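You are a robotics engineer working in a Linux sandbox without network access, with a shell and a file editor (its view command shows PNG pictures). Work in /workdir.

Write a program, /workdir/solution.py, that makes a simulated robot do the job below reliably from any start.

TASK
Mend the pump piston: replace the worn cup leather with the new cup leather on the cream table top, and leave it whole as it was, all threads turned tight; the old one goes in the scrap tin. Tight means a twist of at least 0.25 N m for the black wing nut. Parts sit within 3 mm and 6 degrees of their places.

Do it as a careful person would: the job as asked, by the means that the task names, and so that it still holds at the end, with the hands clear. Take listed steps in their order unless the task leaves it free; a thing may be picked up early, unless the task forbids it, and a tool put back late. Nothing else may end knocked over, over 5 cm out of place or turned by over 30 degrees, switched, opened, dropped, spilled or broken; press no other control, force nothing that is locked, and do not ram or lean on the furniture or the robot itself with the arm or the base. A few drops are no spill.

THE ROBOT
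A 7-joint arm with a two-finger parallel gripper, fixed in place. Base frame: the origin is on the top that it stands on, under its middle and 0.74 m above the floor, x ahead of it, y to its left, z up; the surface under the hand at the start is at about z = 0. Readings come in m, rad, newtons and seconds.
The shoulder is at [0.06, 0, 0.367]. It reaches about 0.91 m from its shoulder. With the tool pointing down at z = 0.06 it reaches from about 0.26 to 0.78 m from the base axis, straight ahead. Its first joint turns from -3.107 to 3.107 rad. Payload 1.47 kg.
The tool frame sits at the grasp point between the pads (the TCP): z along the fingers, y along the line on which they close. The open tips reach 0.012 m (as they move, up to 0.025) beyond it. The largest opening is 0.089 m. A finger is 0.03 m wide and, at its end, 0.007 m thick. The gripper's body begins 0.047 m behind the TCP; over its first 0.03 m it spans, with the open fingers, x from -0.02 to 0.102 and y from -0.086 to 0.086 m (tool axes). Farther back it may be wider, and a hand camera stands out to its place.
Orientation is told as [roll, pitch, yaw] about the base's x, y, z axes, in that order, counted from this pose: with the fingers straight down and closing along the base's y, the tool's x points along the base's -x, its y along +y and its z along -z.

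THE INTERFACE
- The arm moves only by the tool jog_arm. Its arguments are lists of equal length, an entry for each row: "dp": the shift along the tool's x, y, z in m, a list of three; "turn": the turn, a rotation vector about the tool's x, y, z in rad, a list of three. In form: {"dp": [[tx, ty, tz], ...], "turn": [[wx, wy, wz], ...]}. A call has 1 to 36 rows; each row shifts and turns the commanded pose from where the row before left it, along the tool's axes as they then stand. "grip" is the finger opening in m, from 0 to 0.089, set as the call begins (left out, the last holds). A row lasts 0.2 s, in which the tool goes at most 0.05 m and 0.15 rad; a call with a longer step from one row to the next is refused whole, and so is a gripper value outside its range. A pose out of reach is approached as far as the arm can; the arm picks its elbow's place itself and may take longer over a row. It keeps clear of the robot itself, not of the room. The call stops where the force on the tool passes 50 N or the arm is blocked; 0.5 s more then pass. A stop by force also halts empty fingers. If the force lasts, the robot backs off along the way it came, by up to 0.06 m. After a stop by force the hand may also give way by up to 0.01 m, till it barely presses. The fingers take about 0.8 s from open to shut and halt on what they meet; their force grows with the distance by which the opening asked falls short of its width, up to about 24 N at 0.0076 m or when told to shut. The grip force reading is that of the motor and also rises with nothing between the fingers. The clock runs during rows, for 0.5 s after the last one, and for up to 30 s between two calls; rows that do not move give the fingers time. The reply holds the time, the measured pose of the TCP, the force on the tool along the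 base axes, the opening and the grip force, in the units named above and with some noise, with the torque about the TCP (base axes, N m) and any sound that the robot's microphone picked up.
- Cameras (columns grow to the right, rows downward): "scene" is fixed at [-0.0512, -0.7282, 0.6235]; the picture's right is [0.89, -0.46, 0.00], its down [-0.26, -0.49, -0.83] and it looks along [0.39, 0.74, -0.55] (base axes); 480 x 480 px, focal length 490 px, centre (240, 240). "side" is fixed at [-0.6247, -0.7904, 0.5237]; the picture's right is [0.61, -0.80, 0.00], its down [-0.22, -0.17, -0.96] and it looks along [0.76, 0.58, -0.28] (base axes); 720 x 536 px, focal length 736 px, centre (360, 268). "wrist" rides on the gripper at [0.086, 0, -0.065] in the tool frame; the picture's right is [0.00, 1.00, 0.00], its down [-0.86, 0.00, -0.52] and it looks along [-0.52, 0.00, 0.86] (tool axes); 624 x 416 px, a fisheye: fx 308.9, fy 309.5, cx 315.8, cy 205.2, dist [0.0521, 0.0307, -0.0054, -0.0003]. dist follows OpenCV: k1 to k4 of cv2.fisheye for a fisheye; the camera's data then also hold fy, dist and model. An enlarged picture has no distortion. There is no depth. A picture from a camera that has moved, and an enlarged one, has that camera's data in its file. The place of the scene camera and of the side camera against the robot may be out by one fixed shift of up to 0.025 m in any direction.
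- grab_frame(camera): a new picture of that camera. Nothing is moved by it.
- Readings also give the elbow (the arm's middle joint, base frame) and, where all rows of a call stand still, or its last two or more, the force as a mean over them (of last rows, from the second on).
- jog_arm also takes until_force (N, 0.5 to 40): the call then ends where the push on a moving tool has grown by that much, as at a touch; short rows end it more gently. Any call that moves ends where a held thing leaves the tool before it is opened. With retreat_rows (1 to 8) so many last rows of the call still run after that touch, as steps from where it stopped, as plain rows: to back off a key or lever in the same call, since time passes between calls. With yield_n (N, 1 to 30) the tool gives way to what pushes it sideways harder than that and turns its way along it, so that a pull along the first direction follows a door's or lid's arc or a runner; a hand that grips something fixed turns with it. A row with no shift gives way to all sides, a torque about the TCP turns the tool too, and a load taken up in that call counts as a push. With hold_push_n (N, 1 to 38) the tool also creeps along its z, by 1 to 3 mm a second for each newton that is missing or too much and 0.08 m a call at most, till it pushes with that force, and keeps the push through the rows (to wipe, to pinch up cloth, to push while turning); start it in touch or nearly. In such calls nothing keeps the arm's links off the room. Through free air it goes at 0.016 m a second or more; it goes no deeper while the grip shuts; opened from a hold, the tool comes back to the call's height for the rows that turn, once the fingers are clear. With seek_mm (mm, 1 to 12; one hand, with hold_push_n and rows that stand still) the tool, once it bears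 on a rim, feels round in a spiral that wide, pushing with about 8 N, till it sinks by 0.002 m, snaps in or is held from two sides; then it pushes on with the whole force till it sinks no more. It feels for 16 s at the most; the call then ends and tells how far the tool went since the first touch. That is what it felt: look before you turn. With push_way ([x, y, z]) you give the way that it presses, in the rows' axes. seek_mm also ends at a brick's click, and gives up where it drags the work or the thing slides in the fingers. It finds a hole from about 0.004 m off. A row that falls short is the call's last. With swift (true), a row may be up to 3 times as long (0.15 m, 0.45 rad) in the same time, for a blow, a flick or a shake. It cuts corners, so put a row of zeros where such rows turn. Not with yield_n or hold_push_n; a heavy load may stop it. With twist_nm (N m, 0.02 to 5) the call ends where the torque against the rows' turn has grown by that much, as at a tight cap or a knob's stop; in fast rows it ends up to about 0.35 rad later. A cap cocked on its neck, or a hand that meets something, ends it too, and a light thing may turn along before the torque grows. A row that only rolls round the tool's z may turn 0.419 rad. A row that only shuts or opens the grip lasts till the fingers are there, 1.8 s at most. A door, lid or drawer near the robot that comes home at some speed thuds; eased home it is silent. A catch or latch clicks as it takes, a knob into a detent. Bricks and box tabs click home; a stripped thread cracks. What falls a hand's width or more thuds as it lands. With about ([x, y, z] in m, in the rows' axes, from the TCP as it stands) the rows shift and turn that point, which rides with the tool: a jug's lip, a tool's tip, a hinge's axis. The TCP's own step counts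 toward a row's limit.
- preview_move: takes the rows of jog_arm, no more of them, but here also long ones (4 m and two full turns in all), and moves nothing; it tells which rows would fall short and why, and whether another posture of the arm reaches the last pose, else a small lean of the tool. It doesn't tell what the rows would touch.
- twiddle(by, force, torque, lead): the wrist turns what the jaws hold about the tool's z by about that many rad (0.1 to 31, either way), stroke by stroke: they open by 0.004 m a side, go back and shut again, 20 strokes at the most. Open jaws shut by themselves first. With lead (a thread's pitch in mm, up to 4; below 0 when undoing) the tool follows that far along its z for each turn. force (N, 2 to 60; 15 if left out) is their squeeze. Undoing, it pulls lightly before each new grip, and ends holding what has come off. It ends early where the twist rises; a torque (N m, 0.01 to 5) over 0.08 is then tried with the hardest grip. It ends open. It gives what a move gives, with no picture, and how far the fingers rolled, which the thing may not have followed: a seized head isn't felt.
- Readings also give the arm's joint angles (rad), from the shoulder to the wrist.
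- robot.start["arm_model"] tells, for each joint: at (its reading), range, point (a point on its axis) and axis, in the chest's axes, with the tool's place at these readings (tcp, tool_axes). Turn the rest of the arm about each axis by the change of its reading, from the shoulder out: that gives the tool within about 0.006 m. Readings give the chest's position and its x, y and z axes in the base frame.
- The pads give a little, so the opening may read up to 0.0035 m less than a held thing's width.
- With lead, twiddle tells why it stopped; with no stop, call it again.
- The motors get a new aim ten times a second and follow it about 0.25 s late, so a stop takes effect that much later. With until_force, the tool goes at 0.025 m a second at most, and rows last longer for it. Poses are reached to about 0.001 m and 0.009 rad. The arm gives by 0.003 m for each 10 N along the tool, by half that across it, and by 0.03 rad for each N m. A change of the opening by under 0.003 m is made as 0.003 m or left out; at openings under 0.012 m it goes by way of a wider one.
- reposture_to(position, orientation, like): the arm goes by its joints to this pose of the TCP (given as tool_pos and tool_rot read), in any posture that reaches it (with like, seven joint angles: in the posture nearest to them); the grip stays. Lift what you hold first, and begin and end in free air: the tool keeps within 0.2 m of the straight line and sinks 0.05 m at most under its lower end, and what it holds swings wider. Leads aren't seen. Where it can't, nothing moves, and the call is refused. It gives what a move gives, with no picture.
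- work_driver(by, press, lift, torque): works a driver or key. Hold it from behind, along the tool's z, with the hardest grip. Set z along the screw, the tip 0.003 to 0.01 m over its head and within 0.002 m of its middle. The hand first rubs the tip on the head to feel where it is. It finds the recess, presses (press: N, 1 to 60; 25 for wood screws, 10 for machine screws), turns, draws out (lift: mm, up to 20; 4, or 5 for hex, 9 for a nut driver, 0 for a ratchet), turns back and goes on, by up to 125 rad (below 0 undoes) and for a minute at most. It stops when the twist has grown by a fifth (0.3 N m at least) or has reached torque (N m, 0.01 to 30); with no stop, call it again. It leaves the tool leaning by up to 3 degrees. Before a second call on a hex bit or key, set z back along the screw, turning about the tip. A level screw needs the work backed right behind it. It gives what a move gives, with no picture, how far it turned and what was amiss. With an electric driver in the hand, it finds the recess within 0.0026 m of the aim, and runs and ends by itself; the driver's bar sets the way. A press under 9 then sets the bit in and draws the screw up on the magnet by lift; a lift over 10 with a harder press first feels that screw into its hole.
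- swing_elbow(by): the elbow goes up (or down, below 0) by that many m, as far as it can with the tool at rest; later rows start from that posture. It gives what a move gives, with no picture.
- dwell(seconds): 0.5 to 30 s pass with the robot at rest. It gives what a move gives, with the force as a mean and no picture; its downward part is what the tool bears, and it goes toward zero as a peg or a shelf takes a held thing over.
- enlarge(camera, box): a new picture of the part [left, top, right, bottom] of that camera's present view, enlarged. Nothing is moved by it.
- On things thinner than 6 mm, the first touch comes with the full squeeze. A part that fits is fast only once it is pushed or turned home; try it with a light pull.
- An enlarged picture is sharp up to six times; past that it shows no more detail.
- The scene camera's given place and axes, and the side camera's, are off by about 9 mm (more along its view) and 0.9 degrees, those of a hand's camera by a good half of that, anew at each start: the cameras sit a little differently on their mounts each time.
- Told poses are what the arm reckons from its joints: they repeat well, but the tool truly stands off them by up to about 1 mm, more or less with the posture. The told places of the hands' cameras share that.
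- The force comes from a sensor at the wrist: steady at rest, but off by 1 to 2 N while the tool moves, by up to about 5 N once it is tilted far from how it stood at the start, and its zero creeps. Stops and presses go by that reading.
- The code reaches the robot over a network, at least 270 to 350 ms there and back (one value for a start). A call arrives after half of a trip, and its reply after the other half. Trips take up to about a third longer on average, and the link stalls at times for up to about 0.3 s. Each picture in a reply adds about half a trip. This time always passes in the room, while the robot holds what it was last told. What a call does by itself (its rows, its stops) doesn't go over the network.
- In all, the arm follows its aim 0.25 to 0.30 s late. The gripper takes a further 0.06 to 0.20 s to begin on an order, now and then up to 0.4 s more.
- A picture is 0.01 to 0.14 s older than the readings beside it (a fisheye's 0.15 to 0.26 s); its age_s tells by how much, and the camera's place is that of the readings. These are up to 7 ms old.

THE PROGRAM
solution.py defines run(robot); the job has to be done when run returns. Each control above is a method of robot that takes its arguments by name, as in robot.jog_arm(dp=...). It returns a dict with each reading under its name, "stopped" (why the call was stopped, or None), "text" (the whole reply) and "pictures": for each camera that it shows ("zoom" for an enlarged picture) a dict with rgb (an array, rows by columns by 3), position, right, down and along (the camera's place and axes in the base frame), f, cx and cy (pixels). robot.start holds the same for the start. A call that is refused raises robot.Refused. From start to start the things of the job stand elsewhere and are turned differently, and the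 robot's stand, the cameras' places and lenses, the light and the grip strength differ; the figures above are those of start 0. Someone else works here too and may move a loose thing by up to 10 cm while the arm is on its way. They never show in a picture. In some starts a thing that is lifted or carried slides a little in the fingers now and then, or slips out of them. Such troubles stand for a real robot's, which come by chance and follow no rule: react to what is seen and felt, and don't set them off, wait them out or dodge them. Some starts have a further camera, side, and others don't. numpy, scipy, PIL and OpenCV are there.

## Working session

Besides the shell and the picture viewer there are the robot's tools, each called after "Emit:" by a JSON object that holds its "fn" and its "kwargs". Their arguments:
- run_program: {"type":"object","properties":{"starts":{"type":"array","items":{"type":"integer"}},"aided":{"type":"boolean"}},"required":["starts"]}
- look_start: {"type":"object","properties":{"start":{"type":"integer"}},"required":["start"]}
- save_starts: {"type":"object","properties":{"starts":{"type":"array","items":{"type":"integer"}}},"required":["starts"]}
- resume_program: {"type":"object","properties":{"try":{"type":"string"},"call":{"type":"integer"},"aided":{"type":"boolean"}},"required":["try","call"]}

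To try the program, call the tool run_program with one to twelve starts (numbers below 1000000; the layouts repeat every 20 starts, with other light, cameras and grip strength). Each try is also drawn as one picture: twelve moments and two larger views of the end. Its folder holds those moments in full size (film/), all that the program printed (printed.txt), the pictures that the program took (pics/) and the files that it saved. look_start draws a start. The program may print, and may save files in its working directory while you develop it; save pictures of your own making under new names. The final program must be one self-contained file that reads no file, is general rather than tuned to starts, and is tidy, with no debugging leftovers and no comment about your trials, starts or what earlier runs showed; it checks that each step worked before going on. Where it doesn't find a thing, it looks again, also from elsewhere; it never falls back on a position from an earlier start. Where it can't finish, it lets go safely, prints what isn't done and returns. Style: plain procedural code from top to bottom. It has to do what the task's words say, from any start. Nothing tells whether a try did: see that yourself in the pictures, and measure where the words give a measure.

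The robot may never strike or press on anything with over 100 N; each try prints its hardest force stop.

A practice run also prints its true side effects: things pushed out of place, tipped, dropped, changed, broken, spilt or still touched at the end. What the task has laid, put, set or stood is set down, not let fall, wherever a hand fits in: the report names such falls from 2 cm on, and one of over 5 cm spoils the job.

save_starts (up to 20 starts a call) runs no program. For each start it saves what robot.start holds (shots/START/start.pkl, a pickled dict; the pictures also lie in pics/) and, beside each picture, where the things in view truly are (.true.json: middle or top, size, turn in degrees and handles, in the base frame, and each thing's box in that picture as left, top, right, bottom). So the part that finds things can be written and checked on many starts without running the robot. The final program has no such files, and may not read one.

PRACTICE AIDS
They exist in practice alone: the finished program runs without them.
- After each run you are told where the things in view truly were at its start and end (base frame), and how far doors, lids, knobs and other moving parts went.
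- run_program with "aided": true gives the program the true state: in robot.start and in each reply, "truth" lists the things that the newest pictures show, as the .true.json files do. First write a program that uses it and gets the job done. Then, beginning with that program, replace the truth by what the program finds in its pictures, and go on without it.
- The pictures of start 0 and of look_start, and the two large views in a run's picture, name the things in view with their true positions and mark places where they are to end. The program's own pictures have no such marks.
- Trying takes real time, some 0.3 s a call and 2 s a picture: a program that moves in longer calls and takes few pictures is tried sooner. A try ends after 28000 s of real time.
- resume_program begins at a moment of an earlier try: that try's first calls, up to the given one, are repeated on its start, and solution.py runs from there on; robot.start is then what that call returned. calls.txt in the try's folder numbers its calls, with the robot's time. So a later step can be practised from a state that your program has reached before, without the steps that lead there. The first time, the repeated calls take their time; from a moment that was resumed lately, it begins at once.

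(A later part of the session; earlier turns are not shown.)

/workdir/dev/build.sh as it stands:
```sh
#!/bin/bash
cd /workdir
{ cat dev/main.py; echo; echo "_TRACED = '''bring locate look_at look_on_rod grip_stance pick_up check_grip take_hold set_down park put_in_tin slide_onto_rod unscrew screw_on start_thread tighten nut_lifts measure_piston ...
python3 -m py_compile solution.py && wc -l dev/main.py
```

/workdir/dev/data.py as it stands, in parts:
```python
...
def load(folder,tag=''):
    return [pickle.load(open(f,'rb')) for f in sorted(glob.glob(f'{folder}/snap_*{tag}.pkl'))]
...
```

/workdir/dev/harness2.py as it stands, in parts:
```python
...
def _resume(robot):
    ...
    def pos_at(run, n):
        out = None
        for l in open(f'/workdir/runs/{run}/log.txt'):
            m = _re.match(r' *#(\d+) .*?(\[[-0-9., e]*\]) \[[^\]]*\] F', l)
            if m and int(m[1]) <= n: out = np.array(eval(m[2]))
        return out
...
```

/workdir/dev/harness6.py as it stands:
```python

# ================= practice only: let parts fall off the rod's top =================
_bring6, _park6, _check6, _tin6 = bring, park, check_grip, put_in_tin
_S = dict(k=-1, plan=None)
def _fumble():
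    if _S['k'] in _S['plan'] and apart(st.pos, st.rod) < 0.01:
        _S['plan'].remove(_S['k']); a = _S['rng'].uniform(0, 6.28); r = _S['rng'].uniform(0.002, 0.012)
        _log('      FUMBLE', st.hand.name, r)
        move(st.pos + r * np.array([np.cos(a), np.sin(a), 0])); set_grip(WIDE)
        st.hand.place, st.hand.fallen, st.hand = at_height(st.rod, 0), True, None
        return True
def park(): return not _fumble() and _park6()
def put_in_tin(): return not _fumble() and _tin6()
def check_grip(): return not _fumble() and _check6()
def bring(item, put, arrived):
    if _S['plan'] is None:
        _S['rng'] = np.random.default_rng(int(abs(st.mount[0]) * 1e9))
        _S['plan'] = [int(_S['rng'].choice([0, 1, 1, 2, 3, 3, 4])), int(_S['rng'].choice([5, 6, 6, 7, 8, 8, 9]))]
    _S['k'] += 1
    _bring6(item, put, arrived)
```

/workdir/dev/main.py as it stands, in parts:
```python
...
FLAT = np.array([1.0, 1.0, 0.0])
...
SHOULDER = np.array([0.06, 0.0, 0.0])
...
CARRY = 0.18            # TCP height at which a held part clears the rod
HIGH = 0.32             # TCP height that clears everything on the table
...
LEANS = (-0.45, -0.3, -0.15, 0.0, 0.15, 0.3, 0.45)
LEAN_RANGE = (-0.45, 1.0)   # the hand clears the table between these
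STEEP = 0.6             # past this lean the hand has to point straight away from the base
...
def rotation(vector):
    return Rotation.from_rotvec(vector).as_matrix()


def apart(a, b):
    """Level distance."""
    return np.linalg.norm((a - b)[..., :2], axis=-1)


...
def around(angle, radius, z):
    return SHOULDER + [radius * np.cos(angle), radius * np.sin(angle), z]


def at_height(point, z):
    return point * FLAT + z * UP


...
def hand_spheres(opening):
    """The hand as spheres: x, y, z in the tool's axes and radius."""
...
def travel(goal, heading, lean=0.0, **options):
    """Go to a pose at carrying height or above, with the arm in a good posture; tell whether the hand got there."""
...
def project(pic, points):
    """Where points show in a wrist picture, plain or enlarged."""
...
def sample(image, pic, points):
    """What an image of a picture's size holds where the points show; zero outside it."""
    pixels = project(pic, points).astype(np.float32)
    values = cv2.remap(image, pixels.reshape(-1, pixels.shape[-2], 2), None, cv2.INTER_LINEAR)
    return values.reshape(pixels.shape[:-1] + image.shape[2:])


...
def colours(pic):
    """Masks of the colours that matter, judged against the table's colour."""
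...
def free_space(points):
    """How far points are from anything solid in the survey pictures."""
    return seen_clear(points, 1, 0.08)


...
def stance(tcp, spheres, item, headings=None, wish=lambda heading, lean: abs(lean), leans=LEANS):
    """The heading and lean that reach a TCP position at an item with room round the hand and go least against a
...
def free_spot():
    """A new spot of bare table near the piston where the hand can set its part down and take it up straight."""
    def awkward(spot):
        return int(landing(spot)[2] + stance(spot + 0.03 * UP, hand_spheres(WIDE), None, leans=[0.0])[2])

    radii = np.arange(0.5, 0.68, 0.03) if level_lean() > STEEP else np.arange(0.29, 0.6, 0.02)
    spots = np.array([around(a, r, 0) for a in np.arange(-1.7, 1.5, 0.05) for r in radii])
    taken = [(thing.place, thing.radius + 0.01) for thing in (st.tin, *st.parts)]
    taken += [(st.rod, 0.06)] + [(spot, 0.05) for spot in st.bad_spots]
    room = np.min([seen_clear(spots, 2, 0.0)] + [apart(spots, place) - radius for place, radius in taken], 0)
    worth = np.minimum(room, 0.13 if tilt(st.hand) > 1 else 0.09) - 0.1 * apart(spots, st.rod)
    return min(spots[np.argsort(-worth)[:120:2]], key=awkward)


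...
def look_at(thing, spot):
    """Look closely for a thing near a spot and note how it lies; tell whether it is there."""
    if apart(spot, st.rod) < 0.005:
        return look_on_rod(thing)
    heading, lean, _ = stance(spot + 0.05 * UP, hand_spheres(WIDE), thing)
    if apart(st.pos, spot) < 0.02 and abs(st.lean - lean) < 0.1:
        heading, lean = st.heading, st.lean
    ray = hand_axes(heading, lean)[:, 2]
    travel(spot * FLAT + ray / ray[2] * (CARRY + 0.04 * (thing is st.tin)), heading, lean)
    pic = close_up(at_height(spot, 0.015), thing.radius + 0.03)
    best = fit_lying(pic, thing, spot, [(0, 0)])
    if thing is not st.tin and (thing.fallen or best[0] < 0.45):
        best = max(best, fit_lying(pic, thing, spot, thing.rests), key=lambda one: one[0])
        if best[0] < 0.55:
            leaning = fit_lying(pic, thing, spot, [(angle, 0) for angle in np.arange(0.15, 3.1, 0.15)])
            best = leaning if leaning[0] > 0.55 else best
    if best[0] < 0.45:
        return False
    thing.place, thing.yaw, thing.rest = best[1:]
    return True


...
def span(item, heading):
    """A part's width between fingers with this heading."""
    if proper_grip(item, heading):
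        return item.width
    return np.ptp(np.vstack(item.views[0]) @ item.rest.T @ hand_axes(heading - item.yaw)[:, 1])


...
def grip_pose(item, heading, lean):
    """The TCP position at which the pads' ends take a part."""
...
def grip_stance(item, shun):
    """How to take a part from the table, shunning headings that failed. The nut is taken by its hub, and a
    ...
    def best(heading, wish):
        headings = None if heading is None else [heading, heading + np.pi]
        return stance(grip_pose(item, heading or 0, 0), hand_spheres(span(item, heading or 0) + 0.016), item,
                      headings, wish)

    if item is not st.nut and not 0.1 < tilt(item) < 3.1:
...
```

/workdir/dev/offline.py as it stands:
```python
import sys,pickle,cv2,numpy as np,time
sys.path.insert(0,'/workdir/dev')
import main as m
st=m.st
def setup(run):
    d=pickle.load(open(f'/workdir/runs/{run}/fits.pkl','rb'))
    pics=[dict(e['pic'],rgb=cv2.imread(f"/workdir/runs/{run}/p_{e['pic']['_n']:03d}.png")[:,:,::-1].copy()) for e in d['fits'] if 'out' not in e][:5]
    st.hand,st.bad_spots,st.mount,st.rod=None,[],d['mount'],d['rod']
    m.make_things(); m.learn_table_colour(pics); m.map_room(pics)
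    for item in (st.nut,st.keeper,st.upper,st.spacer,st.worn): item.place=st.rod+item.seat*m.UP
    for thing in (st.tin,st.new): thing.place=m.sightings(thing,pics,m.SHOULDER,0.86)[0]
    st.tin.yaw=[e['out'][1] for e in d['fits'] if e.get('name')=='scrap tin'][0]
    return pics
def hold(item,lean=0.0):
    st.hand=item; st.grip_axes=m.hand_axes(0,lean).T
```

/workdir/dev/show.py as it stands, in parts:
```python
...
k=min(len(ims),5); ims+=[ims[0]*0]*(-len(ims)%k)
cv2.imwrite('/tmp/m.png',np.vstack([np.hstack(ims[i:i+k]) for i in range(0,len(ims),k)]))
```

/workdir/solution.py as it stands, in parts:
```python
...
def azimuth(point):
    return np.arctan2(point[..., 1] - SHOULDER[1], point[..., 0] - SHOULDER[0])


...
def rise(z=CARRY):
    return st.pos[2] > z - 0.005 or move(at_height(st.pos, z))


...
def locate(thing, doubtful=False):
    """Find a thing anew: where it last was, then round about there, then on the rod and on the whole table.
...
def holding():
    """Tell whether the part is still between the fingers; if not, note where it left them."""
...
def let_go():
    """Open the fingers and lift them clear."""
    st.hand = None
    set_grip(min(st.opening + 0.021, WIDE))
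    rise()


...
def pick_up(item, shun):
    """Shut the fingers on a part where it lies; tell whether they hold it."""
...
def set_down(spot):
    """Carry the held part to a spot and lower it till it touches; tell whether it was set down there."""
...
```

```bash
cd /workdir && cat > /tmp/t3.py <<'E'
import sys,glob; sys.path.insert(0,'/workdir/dev')
from offline import *
from multiprocessing import Pool
def behind(spot): return m.free_space(m.at_height(m.SHOULDER+np.outer(np.linspace(0.5,1,20),spot-m.SHOULDER),0.2)).min()
def one(r):
    cv2.setNumThreads(1)
    r=r.split('/')[-1]; setup(r)
    return (int(r.split('start')[1])%20,r,*[f'{m.apart(p,m.SHOULDER):.2f}/{behind(p):.3f}' for p in (st.rod,st.tin.place,st.new.place)])
for l in sorted(Pool(6).map(one,sorted(glob.glob('runs/04[45]_*')))): print(*l)
E
python3 /tmp/t3.py; grep -n "bring \['new" runs/050_start354/log.txt; python3 dev/brief.py 050_start354 0 999 | grep -A40 "bring \['new" | cut -c1-220
```

```text
0 044_start280 0.38/0.080 0.18/0.080 0.23/0.080
1 045_start301 0.30/0.061 0.25/0.080 0.20/0.080
1 045_start321 0.30/0.065 0.25/0.080 0.20/0.080
2 044_start282 0.29/0.058 0.26/0.080 0.21/0.080
3 045_start303 0.34/0.052 0.34/0.080 0.24/0.080
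3 045_start323 0.34/0.038 0.34/0.080 0.25/0.080
4 045_start304 0.30/0.030 0.32/0.065 0.21/0.080
5 044_start265 0.45/0.050 0.73/0.080 0.24/0.080
6 045_start306 0.36/0.022 0.29/0.079 0.37/0.080
7 045_start307 0.45/0.043 0.66/0.080 0.38/0.037
8 045_start308 0.27/0.039 0.24/0.080 0.33/0.080
9 044_start289 0.50/0.050 0.70/0.059 0.43/0.067
10 044_start270 0.52/0.031 0.64/0.104 0.44/0.072
10 045_start330 0.52/0.032 0.64/0.113 0.44/0.047
11 044_start271 0.46/0.031 0.63/0.083 0.37/0.080
12 044_start272 0.46/0.046 0.65/0.102 0.57/0.032
13 044_start273 0.52/0.047 0.69/0.058 0.45/0.080
14 044_start274 0.57/0.047 0.30/0.080 0.76/0.057
15 045_start315 0.41/0.021 0.29/0.055 0.33/0.080
16 045_start316 0.46/0.017 0.68/0.083 0.39/0.042
17 044_start277 0.34/0.038 0.25/0.080 0.42/0.063
18 044_start278 0.45/0.029 0.68/0.080 0.20/0.080
19 044_start279 0.34/0.051 0.17/0.080 0.48/0.080
19 045_start339 0.34/0.060 0.18/0.080 0.47/0.080
470:>bring ['new leather', 'fit_on_rod', 'seated']
>bring ['new leather', 'fit_on_rod', 'seated']
FIT #215 [0.8121, -0.1171, 0.0075] tilt 0.00 ang 0.000 score 0.88 (cup leather, [0.812, -0.117, 0.008], -83.0, 0)
<grip_stance [-0.1545, 0.3, 2.4]
<take_hold False
<pick_up False
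FIT #224 [0.7936, -0.1314, 0.0075] tilt 0.00 ang 0.000 score 0.06 (cup leather, [0.89, -0.174, 0.008], -83.0, 0)
<look_at False
<sightings [[0.8581, -0.1671, 0.0]]
FIT #228 [0.8882, -0.1734, 0.0146] tilt 0.30 ang 2.794 score 0.54 (cup leather, [0.89, -0.174, 0.008], -83.0, 0)
<look_at False
FIT #230 [0.6316, -0.0679, 0.0186] tilt 0.00 ang 0.000 score 0.36 (valve cage, [0.63, -0.077, 0.028], -46.0, 0)
<look_on_rod False
<look_at False
<sightings [[0.88, -0.172, 0.0], [-0.144, 0.644, 0.0], [-0.272, 0.76, 0.0], [-0.188, 0.68, 0.0], [0.02, -0.224, 0.0], [0.372, -0.576, 0.0], 
FIT #244 [0.8902, -0.1743, 0.0075] tilt 0.00 ang 0.000 score 0.89 (cup leather, [0.89, -0.174, 0.008], -83.0, 0)
<grip_stance [-0.2069, 0.45, 93.9294]
#245 4 {uf10 grip: 0.072} [0.8667 -0.1692 0.1798] [0.007 0.448 2.934] F [-0.7 -0.1 0.3] w 0.0716 q [-0.2 1.4 -0.2 0.4 0.3 0.9 -0.0]  out of reach approached as far as the arm can: row 3 (row 3: the arm is stretched; shor
#246 2 {uf10 grip: 0.072} [0.8666 -0.1692 0.1802] [0.007 0.448 2.934] F [-0.6 0.3 0.2] w 0.0716 q [-0.2 1.4 -0.2 0.4 0.3 0.9 -0.0]  out of reach approached as far as the arm can: row 1 (row 1: the arm is stretched; short
#247 3 {uf10 grip: 0.072} [0.8664 -0.1697 0.1801] [0.007 0.45 2.933] F [-0.7 0.2 0.9] w 0.0716 q [-0.2 1.4 -0.2 0.3 0.3 0.9 -0.0]  out of reach approached as far as the arm can: row 1 (row 1: the arm is stretched; short 
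#248 5 {uf10} [0.865 -0.1696 0.2384] [0.0 0.456 2.929] F [-1.0 0.6 0.1] w 0.0716 q [-0.2 1.3 -0.2 0.3 0.2 1.0 -0.0]  out of reach approached as far as the arm can: row 2 (row 2: the arm is stretched; short by 0.012 m and
#249 6 {uf10} [0.8625 -0.1692 0.2549] [0.0 0.454 2.937] F [-0.7 0.7 0.3] w 0.0716 q [-0.2 1.2 -0.1 0.5 0.1 1.0 -0.0]  out of reach approached as far as the arm can: row 2 (row 2: the arm is stretched; short by 0.017 m an
#250 8 {uf10} [0.8615 -0.169 0.2725] [0.002 0.458 2.929] F [-0.8 0.3 0.2] w 0.0716 q [-0.2 1.2 -0.1 0.4 0.1 1.0 -0.0]  out of reach approached as far as the arm can: row 3 (row 3: the arm is stretched; short by 0.01 m an
#253 14 {uf10 grip: 0.072} [0.8635 -0.1686 0.1925] [0.0 0.431 2.932] F [-1.5 0.8 0.1] w 0.0716 q [-0.2 1.4 0.0 0.4 -0.0 1.0 0.0]  out of reach approached as far as the arm can: row 13 (row 13: the arm is stretched; short
#254 3 {uf10 grip: 0.072} [0.8639 -0.1688 0.1908] [0.0 0.434 2.932] F [-1.4 0.3 0.5] w 0.0716 q [-0.2 1.4 0.0 0.4 -0.0 0.9 0.0]  out of reach approached as far as the arm can: row 1 (row 1: the arm is stretched; short by
#255 4 {uf10 grip: 0.072} [0.8647 -0.1692 0.1897] [0.0 0.44 2.932] F [-0.6 0.2 0.4] w 0.0716 q [-0.2 1.3 -0.0 0.4 -0.0 0.9 0.0]  out of reach approached as far as the arm can: row 1 (row 1: the arm is stretched; short by
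<pick_up False
FIT #257 [0.8903, -0.1743, 0.0075] tilt 0.00 ang 0.000 score 0.88 (cup leather, [0.89, -0.174, 0.008], -83.0, 0)
<grip_stance [-0.2069, 0.45, 98.9856]
#258 3 {uf10 grip: 0.072} [0.8671 -0.1689 0.179] [-0.003 0.452 2.936] F [-0.7 0.2 0.1] w 0.0716 q [-0.2 1.4 0.0 0.5 0.0 0.9 -0.0]  out of reach approached as far as the arm can: row 2 (row 2: the arm is stretched; short 
#259 2 {uf10 grip: 0.072} [0.8672 -0.169 0.1795] [-0.003 0.45 2.936] F [-1.1 0.5 -0.3] w 0.0716 q [-0.2 1.4 0.0 0.4 0.0 0.9 -0.0]  out of reach approached as far as the arm can: row 1 (row 1: the arm is stretched; short 
#260 3 {uf10 grip: 0.072} [0.8673 -0.1689 0.1796] [-0.003 0.45 2.936] F [-0.8 0.5 0.0] w 0.0716 q [-0.2 1.4 0.0 0.4 0.0 0.9 -0.0]  out of reach approached as far as the arm can: row 1 (row 1: the arm is stretched; short 
#261 5  [0.8649 -0.1689 0.2378] [0.001 0.459 2.937] F [-1.2 0.7 0.6] w 0.0716 q [-0.2 1.4 -0.0 0.3 0.0 1.0 -0.0]  out of reach approached as far as the arm can: row 2 (row 2: the arm is stretched; short by 0.012 m and 0.
#262 6  [0.8637 -0.1684 0.2543] [0.001 0.459 2.937] F [-0.8 -0.1 0.4] w 0.0716 q [-0.2 1.3 -0.0 0.3 0.0 1.0 -0.0]  out of reach approached as far as the arm can: row 2 (row 2: the arm is stretched; short by 0.017 m and 0
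#263 8  [0.8618 -0.1677 0.2634] [0.002 0.457 2.937] F [-0.5 -0.1 0.3] w 0.0716 q [-0.2 1.3 -0.0 0.3 0.0 1.1 -0.0]  out of reach approached as far as the arm can: row 2 (row 2: the arm is stretched; short by 0.01 m and 0.
#266 14 {uf10 grip: 0.072} [0.8627 -0.1681 0.1898] [0.0 0.428 2.939] F [-0.7 0.2 0.4] w 0.0716 q [-0.2 1.4 0.0 0.4 0.0 0.9 -0.0]  out of reach approached as far as the arm can: row 13 (row 13: the arm is stretched; short
#267 3 {uf10 grip: 0.072} [0.8626 -0.1681 0.1894] [0.0 0.428 2.939] F [-0.6 0.0 0.6] w 0.0716 q [-0.2 1.4 0.0 0.4 0.0 0.9 -0.0]  out of reach approached as far as the arm can: row 1 (row 1: the arm is stretched; short by
#268 4 {uf10 grip: 0.072} [0.8632 -0.1674 0.1885] [0.0 0.429 2.939] F [-0.7 0.3 0.1] w 0.0716 q [-0.2 1.4 0.0 0.4 0.0 0.9 -0.0]  out of reach approached as far as the arm can: row 1 (row 1: the arm is stretched; short by
<pick_up False
<sightings []
FIT #272 [0.6313, -0.0674, 0.0175] tilt 0.00 ang 0.000 score 0.37 (valve cage, [0.63, -0.077, 0.028], -46.0, 0)
<look_on_rod False
```

```bash
cd /workdir && python3 dev/brief.py 050_start407 100 170 | cut -c1-200; cat > /tmp/t4.py <<'E'
import sys; sys.path.insert(0,'/workdir/dev')
from offline import *
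import re
run='050_start407'
pics=setup(run)
sp=[np.array(eval(x)) for x in re.findall(r'>set_down \[(\[.*?\])\]',open(f'/workdir/runs/{run}/log.txt').read())]
ims=[]
for pic in pics[:4]:
    im=pic['rgb'][:,:,::-1].copy(); mk=m.colours(pic)['table']
    cs,_=cv2.findContours((mk>0).astype(np.uint8),cv2.RETR_LIST,cv2.CHAIN_APPROX_NONE); cv2.drawContours(im,cs,-1,(255,0,0),1)
    for i,s in enumerate(sp):
        p=tuple(int(v) for v in m.project(pic,s)); cv2.circle(im,p,4,(0,0,255),-1); cv2.putText(im,str(i),p,0,0.6,(0,0,255),2)
    ims.append(im)
cv2.imwrite('/tmp/m.png',np.vstack([np.hstack(ims[:2]),np.hstack(ims[2:])]))
E
python3 /tmp/t4.py
```

```text
FIT #104 [0.3398, 0.3509, 0.1147] tilt 0.00 ang 1.822 score 0.17 (iron keeper, [0.34, 0.35, 0.086], -90.0, 0)
<look_on_rod False
<look_at False
<sightings [[0.405, 0.3006, 0.0], [0.337, 0.4046, 0.0], [0.309, 0.3806, 0.0]]
FIT #108 [0.309, 0.3686, 0.0095] tilt 0.00 ang 1.580 score 0.19 (valve cage, [0.34, 0.35, 0.028], -90.0, 0)
<look_at False
FIT #110 [0.338, 0.4074, 0.0112] tilt 2.10 ang 3.193 score 0.37 (valve cage, [0.34, 0.35, 0.028], -90.0, 0)
<look_at False
FIT #112 [0.4076, 0.2997, 0.0093] tilt 2.45 ang 0.815 score 0.74 (black wing nut, [0.408, 0.299, 0.01], -133.0, 141)
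<grip_stance [-0.7555, -0.3, 20.0685]
<take_hold True foot [0.0068, 0.0001, 0.0166] lean 2.150
<pick_up True
>set_down [[0.6183, -0.2697, 0.0]]
<set_down False
>set_down [[0.5356, -0.4431, 0.0]]
<set_down False
>set_down [[0.1761, 0.5171, 0.0]]
#141 13 {uf4} [0.1721 0.5001 0.0243] [0.011 0.998 -1.787] F [1.4 -0.3 1.3] w 0.0559 q [1.4 1.1 -0.1 2.3 0.0 -1.3 0.1] STOP row 11: touch
<set_down True
FIT #148 [0.1785, 0.5364, 0.0099] tilt 2.70 ang 3.048 score 0.45 (black wing nut, [0.18, 0.536, 0.01], -6.0, 141)
<look_at False
<sightings [[0.1781, 0.5351, 0.0], [0.3301, 0.4111, 0.0]]
FIT #152 [0.1781, 0.5359, 0.0093] tilt 2.45 ang 3.035 score 0.74 (black wing nut, [0.18, 0.536, 0.01], -6.0, 141)
<grip_stance [1.4638, -0.45, 8.372]
<take_hold True foot [0.0075, -0.0004, 0.0168] lean 2.007
<pick_up True
>set_down [[0.7096, -0.201, 0.0]]
#163 13 {uf4} [0.6928 -0.1956 0.0241] [-0.004 0.998 2.839] F [0.5 0.3 0.9] w 0.0559 q [-0.3 1.2 0.0 1.8 0.0 -0.9 -0.0] STOP row 12: touch
<set_down True
#169 10 {uf10} [0.7034 -0.1999 0.1843] [0.002 -0.002 2.545] F [-0.1 0.4 0.0] w 0.072 q [-0.3 0.9 -0.0 1.2 0.0 1.1 0.3] STOP row 9: touch
```

View /tmp/m.png

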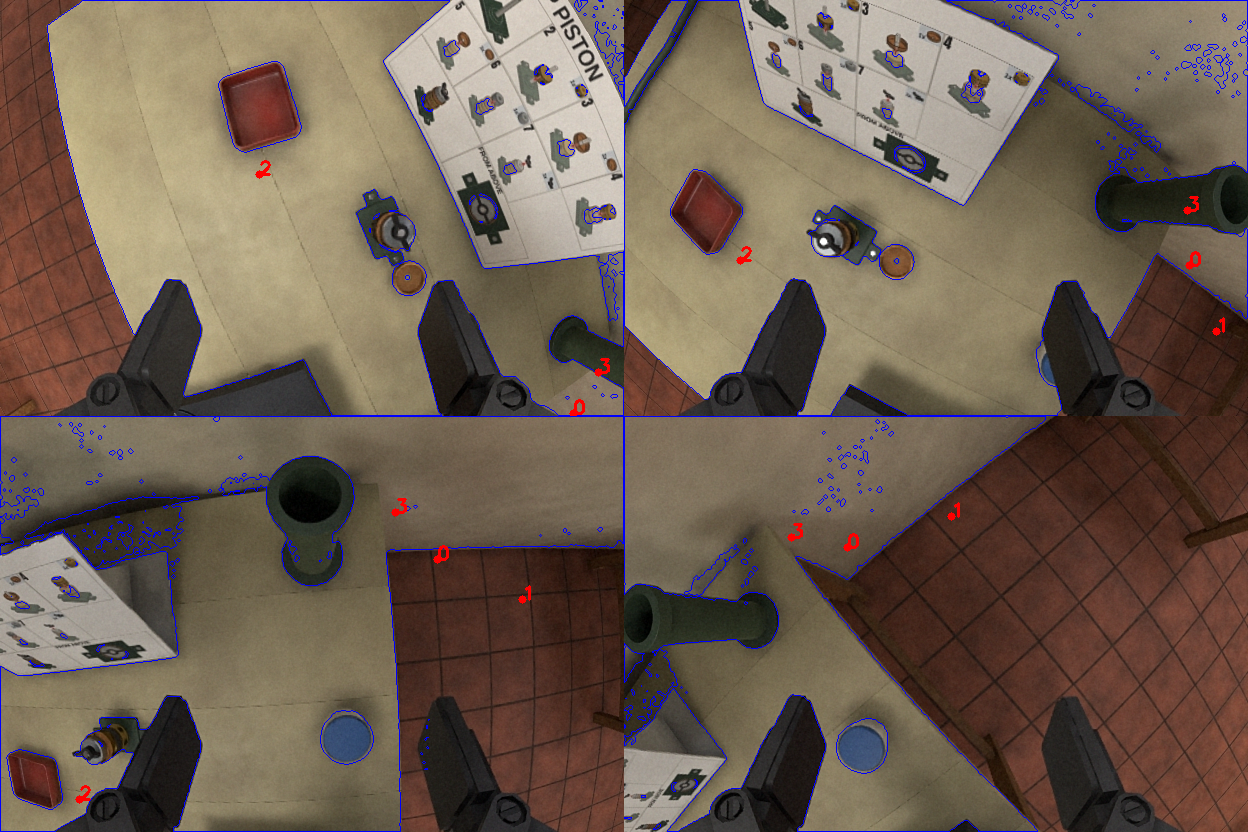

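```bash
cd /workdir && ls shots | head -50; f=$(ls shots/7/pics/*.true.json shots/7/*.true.json 2>/dev/null | head -1); python3 -c "
import json,sys
d=json.load(open('$f'))
for t in (d if isinstance(d,list) else d.get('things',d)): print(t)
" | cut -c1-200
cat > /tmp/t5.py <<'E'
import sys,glob; sys.path.insert(0,'/workdir/dev')
from offline import *
from multiprocessing import Pool
def one(r):
    cv2.setNumThreads(1)
    pics=setup(r)
    steps=np.arange(-0.85,0.85,0.005)
    X,Y=np.meshgrid(np.arange(0.9,-0.25,-0.005),steps[::-1],indexing='ij')
    grid=np.dstack([X,Y,0*X])
    acc=[]
    for pic in pics:
        v=m.sample(np.dstack([pic['rgb'].astype(np.float32),(~st.fingers).astype(np.float32)]),pic,grid)
        acc.append(np.where(v[...,3:]>0.99,v[...,:3],np.nan))
    im=np.nan_to_num(np.nanmean(acc,0)); im=np.ascontiguousarray(np.clip(im*170/np.percentile(im,85),0,255).astype(np.uint8)[:,:,::-1])
    px=lambda s:(int((0.85-s[1])/0.005),int((0.9-s[0])/0.005))
    for item in (st.nut,st.keeper,st.upper,st.spacer):
        hold(item); item.place=m.free_spot(); cv2.circle(im,px(item.place),5,(255,255,255),-1)
    st.worn.rest=m.rotation([np.pi/2,0,0])
    for lean,c in ((0.6,(0,255,0)),(1.0,(255,0,255))):
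        hold(st.worn,lean); st.bad_spots=[]; st.worn.place=st.rod
        for k in range(2):
            s=m.free_spot(); st.worn.place=s
            cv2.circle(im,px(s),5-2*k,c,-1)
    cv2.putText(im,str(int(r.split('start')[1])%20),(3,15),0,0.5,(0,255,255),2)
    return im
R={}
for r in sorted(glob.glob('runs/04[45]_*')): R[int(r.split('start')[1])%20]=r.split('/')[-1]
ims=Pool(6).map(one,[R[k] for k in range(20)])
cv2.imwrite('/tmp/m.png',np.vstack([np.hstack(ims[i:i+4]) for i in range(0,20,4)]))
E
python3 /tmp/t5.py 2>&1 | grep -v -i "warn\|nanmean"
```

```text
0
1
10
11
12
13
14
15
16
17
18
19
2
3
4
5
6
7
8
9
{'name': 'valve cage', 'centre': [0.34, 0.35, 0.028], 'size': [0.052, 0.052, 0.024], 'yaw': -90.0, 'tilt': 0, 'foot_top_z': [0.016, 0.04], 'box': [186, 253, 215, 270]}
{'name': 'cup leather', 'centre': [0.347, 0.252, 0.008], 'size': [0.056, 0.056, 0.015], 'yaw': 12.0, 'tilt': 0, 'foot_top_z': [0.0, 0.015], 'box': [213, 227, 233, 247]}
{'name': 'brass spacer', 'centre': [0.34, 0.35, 0.057], 'size': [0.046, 0.046, 0.026], 'yaw': -90.0, 'tilt': 0, 'foot_top_z': [0.044, 0.07], 'box': [187, 242, 213, 253]}
{'name': 'cup leather', 'centre': [0.34, 0.35, 0.077], 'size': [0.056, 0.056, 0.015], 'yaw': -90.0, 'tilt': 0, 'foot_top_z': [0.07, 0.085], 'box': [183, 227, 215, 246]}
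{'name': 'iron keeper', 'centre': [0.34, 0.35, 0.086], 'size': [0.046, 0.046, 0.024], 'yaw': -90.0, 'tilt': 0, 'foot_top_z': [0.074, 0.098], 'box': [185, 220, 212, 239]}
{'name': 'black wing nut', 'centre': [0.34, 0.35, 0.108], 'size': [0.056, 0.023, 0.02], 'yaw': -90.0, 'tilt': 0, 'foot_top_z': [0.098, 0.118], 'box': [189, 209, 206, 230]}
{'name': 'worn cup leather', 'centre': [0.34, 0.35, 0.048], 'size': [0.056, 0.056, 0.015], 'yaw': -90.0, 'tilt': 0, 'foot_top_z': [0.04, 0.055], 'box': [185, 241, 215, 260]}
{'name': 'scrap tin', 'top': [0.225, 0.621, 0.004], 'size': [0.12, 0.1], 'yaw': -96.0}
{'name': 'scrap tin', 'centre': [0.225, 0.621, 0.018], 'size': [0.13, 0.11, 0.035], 'yaw': -96.0, 'tilt': 0, 'foot_top_z': [0.0, 0.035], 'box': [136, 337, 245, 439]}
```

View /tmp/m.png

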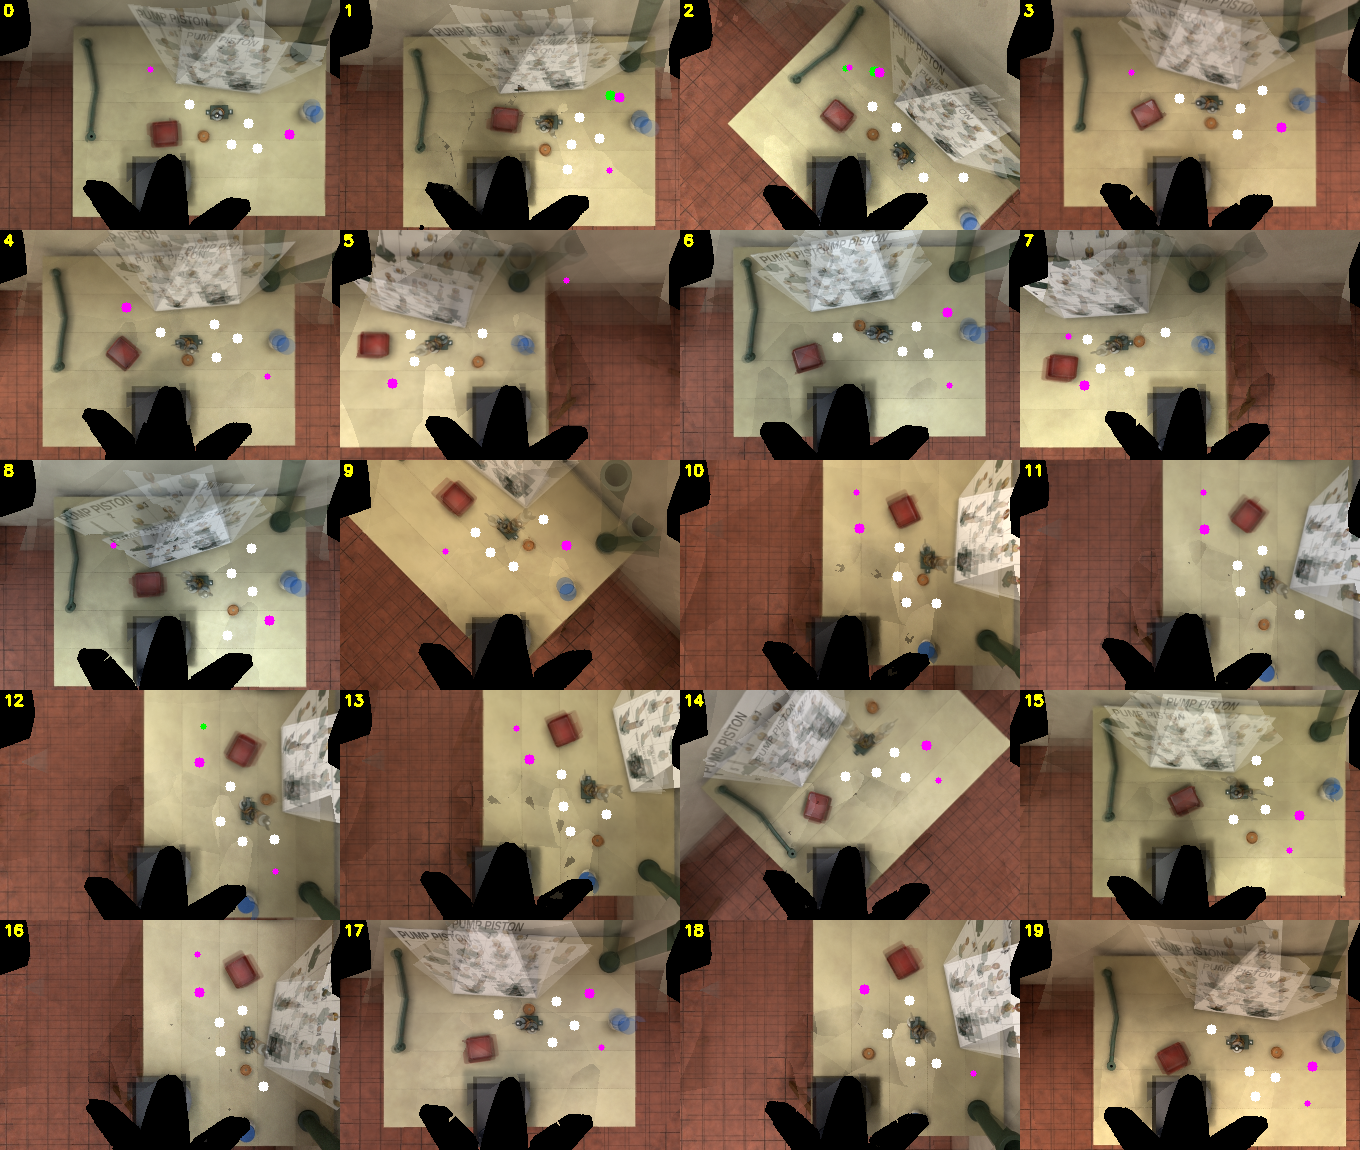

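```bash
cd /workdir && python3 - <<'E'
p='dev/main.py'; s=open(p).read()
def rep(a,b):
    global s
    assert s.count(a)==1,a
    s=s.replace(a,b)
rep("""    spots = np.array([around(a, r, 0) for a in np.arange(-1.7, 1.5, 0.05) for r in radii])
""","""    spots = np.array([around(a, r, 0) for a in np.arange(-1.7, 1.7, 0.05) for r in radii])
    spots = spots[apart(spots, st.rod) < 0.5]
""")
rep('''    """Look closely for a thing near a spot and note how it lies; tell whether it is there."""
''','''    """Look closely for a thing near a spot and note how it lies; tell whether it is there.
    The hand stays high if the arm has to pass over something tall."""
''')
rep("""    travel(spot * FLAT + ray / ray[2] * (CARRY + 0.04 * (thing is st.tin)), heading, lean)
""","""    screened = free_space(at_height(np.linspace((SHOULDER + spot) / 2, spot, 30), 0.2)).min() < 0.005
    travel(spot * FLAT + ray / ray[2] * (HIGH if screened else CARRY + 0.04 * (thing is st.tin)), heading, lean)
""")
rep("""        headings = None if heading is None else [heading, heading + np.pi]
        return stance(grip_pose(item, heading or 0, 0), hand_spheres(span(item, heading or 0) + 0.016), item,
                      headings, wish)
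""","""        headings = None if heading is None else [heading, heading + np.pi]
        return stance(grip_pose(item, heading or 0, 0), hand_spheres(span(item, heading or 0) + 0.016), item,
                      headings, wish, FAR_LEANS if apart(item.place, SHOULDER) > FAR else LEANS)
""")
rep("""LEAN_RANGE = (-0.45, 1.0)""","""FAR = 0.79              # past this distance from the shoulder the hand has to lean more to reach the table
FAR_LEANS = (0.45, 0.6, 0.75)
LEAN_RANGE = (-0.45, 1.0)""")
open(p,'w').write(s)
E
python3 /tmp/t5.py 2>&1 | grep -v -i "warn\|nanmean"
cat > /tmp/t6.py <<'E'
import sys; sys.path.insert(0,'/workdir/dev')
from offline import *
import re
for run in ('050_start403','050_start400','050_start402','050_start407','050_start354'):
    setup(run)
    L=open(f'/workdir/runs/{run}/log.txt').read()
    sp=[(n,np.array(eval(x))) for n,x in re.findall(r">look_at \['(.*?)', (\[.*?\])\]",L)]
    print(run,[(n[:4],round(float(m.apart(s,m.SHOULDER)),2),round(float(v),3)) for n,s in sp for v in [m.free_space(m.at_height(np.linspace((m.SHOULDER+s)/2,s,30),0.2)).min()] if v<0.012 or (m.apart(s,m.SHOULDER)>0.7 and 'tin' not in n)])
setup('050_start354')
for r in (0.78,0.8,0.82,0.84,0.85,0.86):
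    st.new.place=m.around(-0.2,r,0); print(r,np.round(m.grip_stance(st.new,[]),2))
E
python3 /tmp/t6.py
```

```text
050_start403 [('worn', 0.78, 0.0), ('worn', 0.76, 0.0), ('worn', 0.78, 0.0), ('worn', 0.76, 0.0), ('worn', 0.77, 0.0)]
050_start400 []
050_start402 []
050_start407 [('wing', 0.46, 0.008), ('wing', 0.71, 0.0), ('wing', 0.72, 0.009), ('wing', 0.72, 0.0)]
050_start354 [('new ', 0.76, 0.058), ('new ', 0.76, 0.06), ('new ', 0.82, 0.06), ('new ', 0.84, 0.063), ('new ', 0.85, 0.057), ('new ', 0.73, 0.08), ('new ', 0.83, 0.08), ('new ', 0.72, 0.08), ('new ', 0.83, 0.08), ('new ', 0.84, 0.052), ('new ', 0.85, 0.057), ('new ', 0.72, 0.08), ('new ', 0.83, 0.08), ('new ', 0.85, 0.057), ('new ', 0.85, 0.057), ('new ', 0.85, 0.057)]
0.78 [-0.2   0.45  3.6 ]
0.8 [-0.2   0.45  3.6 ]
0.82 [-0.2  0.6  4.8]
0.84 [-0.2   0.75  6.  ]
0.85 [-0.2   0.75  6.  ]
0.86 [-0.2   0.75 12.58]
```

View /tmp/m.png

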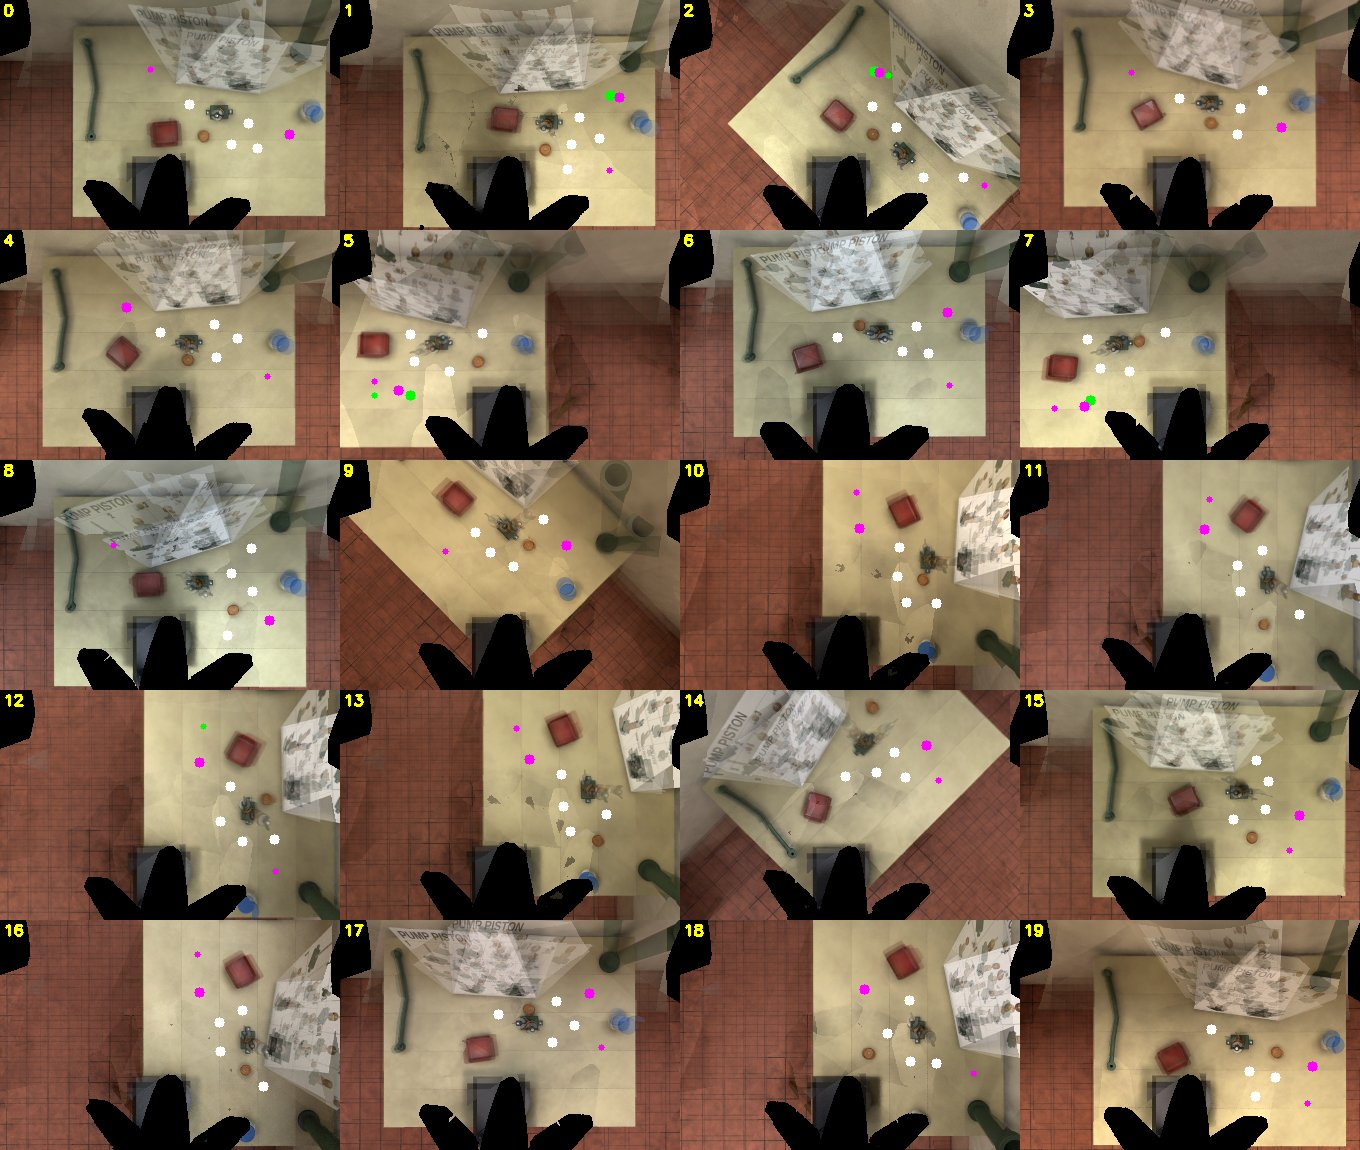

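```bash
cd /workdir && cat > dev/harness7.py <<'E'

# ================= practice only: stand the new leather far out first =================
_find7 = find_everything
def find_everything():
    global FAR, FAR_LEANS
    _find7()
    if apart(st.new.place, SHOULDER) < 0.7: return
    _S['plan'] = []
    keep = FAR, FAR_LEANS
    FAR, FAR_LEANS = 0.7, (0.75,)
    r = np.random.default_rng(int(abs(st.mount[0]) * 1e9)).choice([0.825, 0.845, 0.855])
    for _ in range(3):
        locate(st.new)
        if pick_up(st.new, []):
            rise()
            print('far', r, holding() and set_down(around(azimuth(st.new.place) - 0.04, r, 0)))
            break
        let_go()
    FAR, FAR_LEANS = keep
E
dev/build.sh && cat dev/harness6.py dev/harness7.py >> solution.py && python3 -m py_compile solution.py
```

```text
1176 dev/main.py
```

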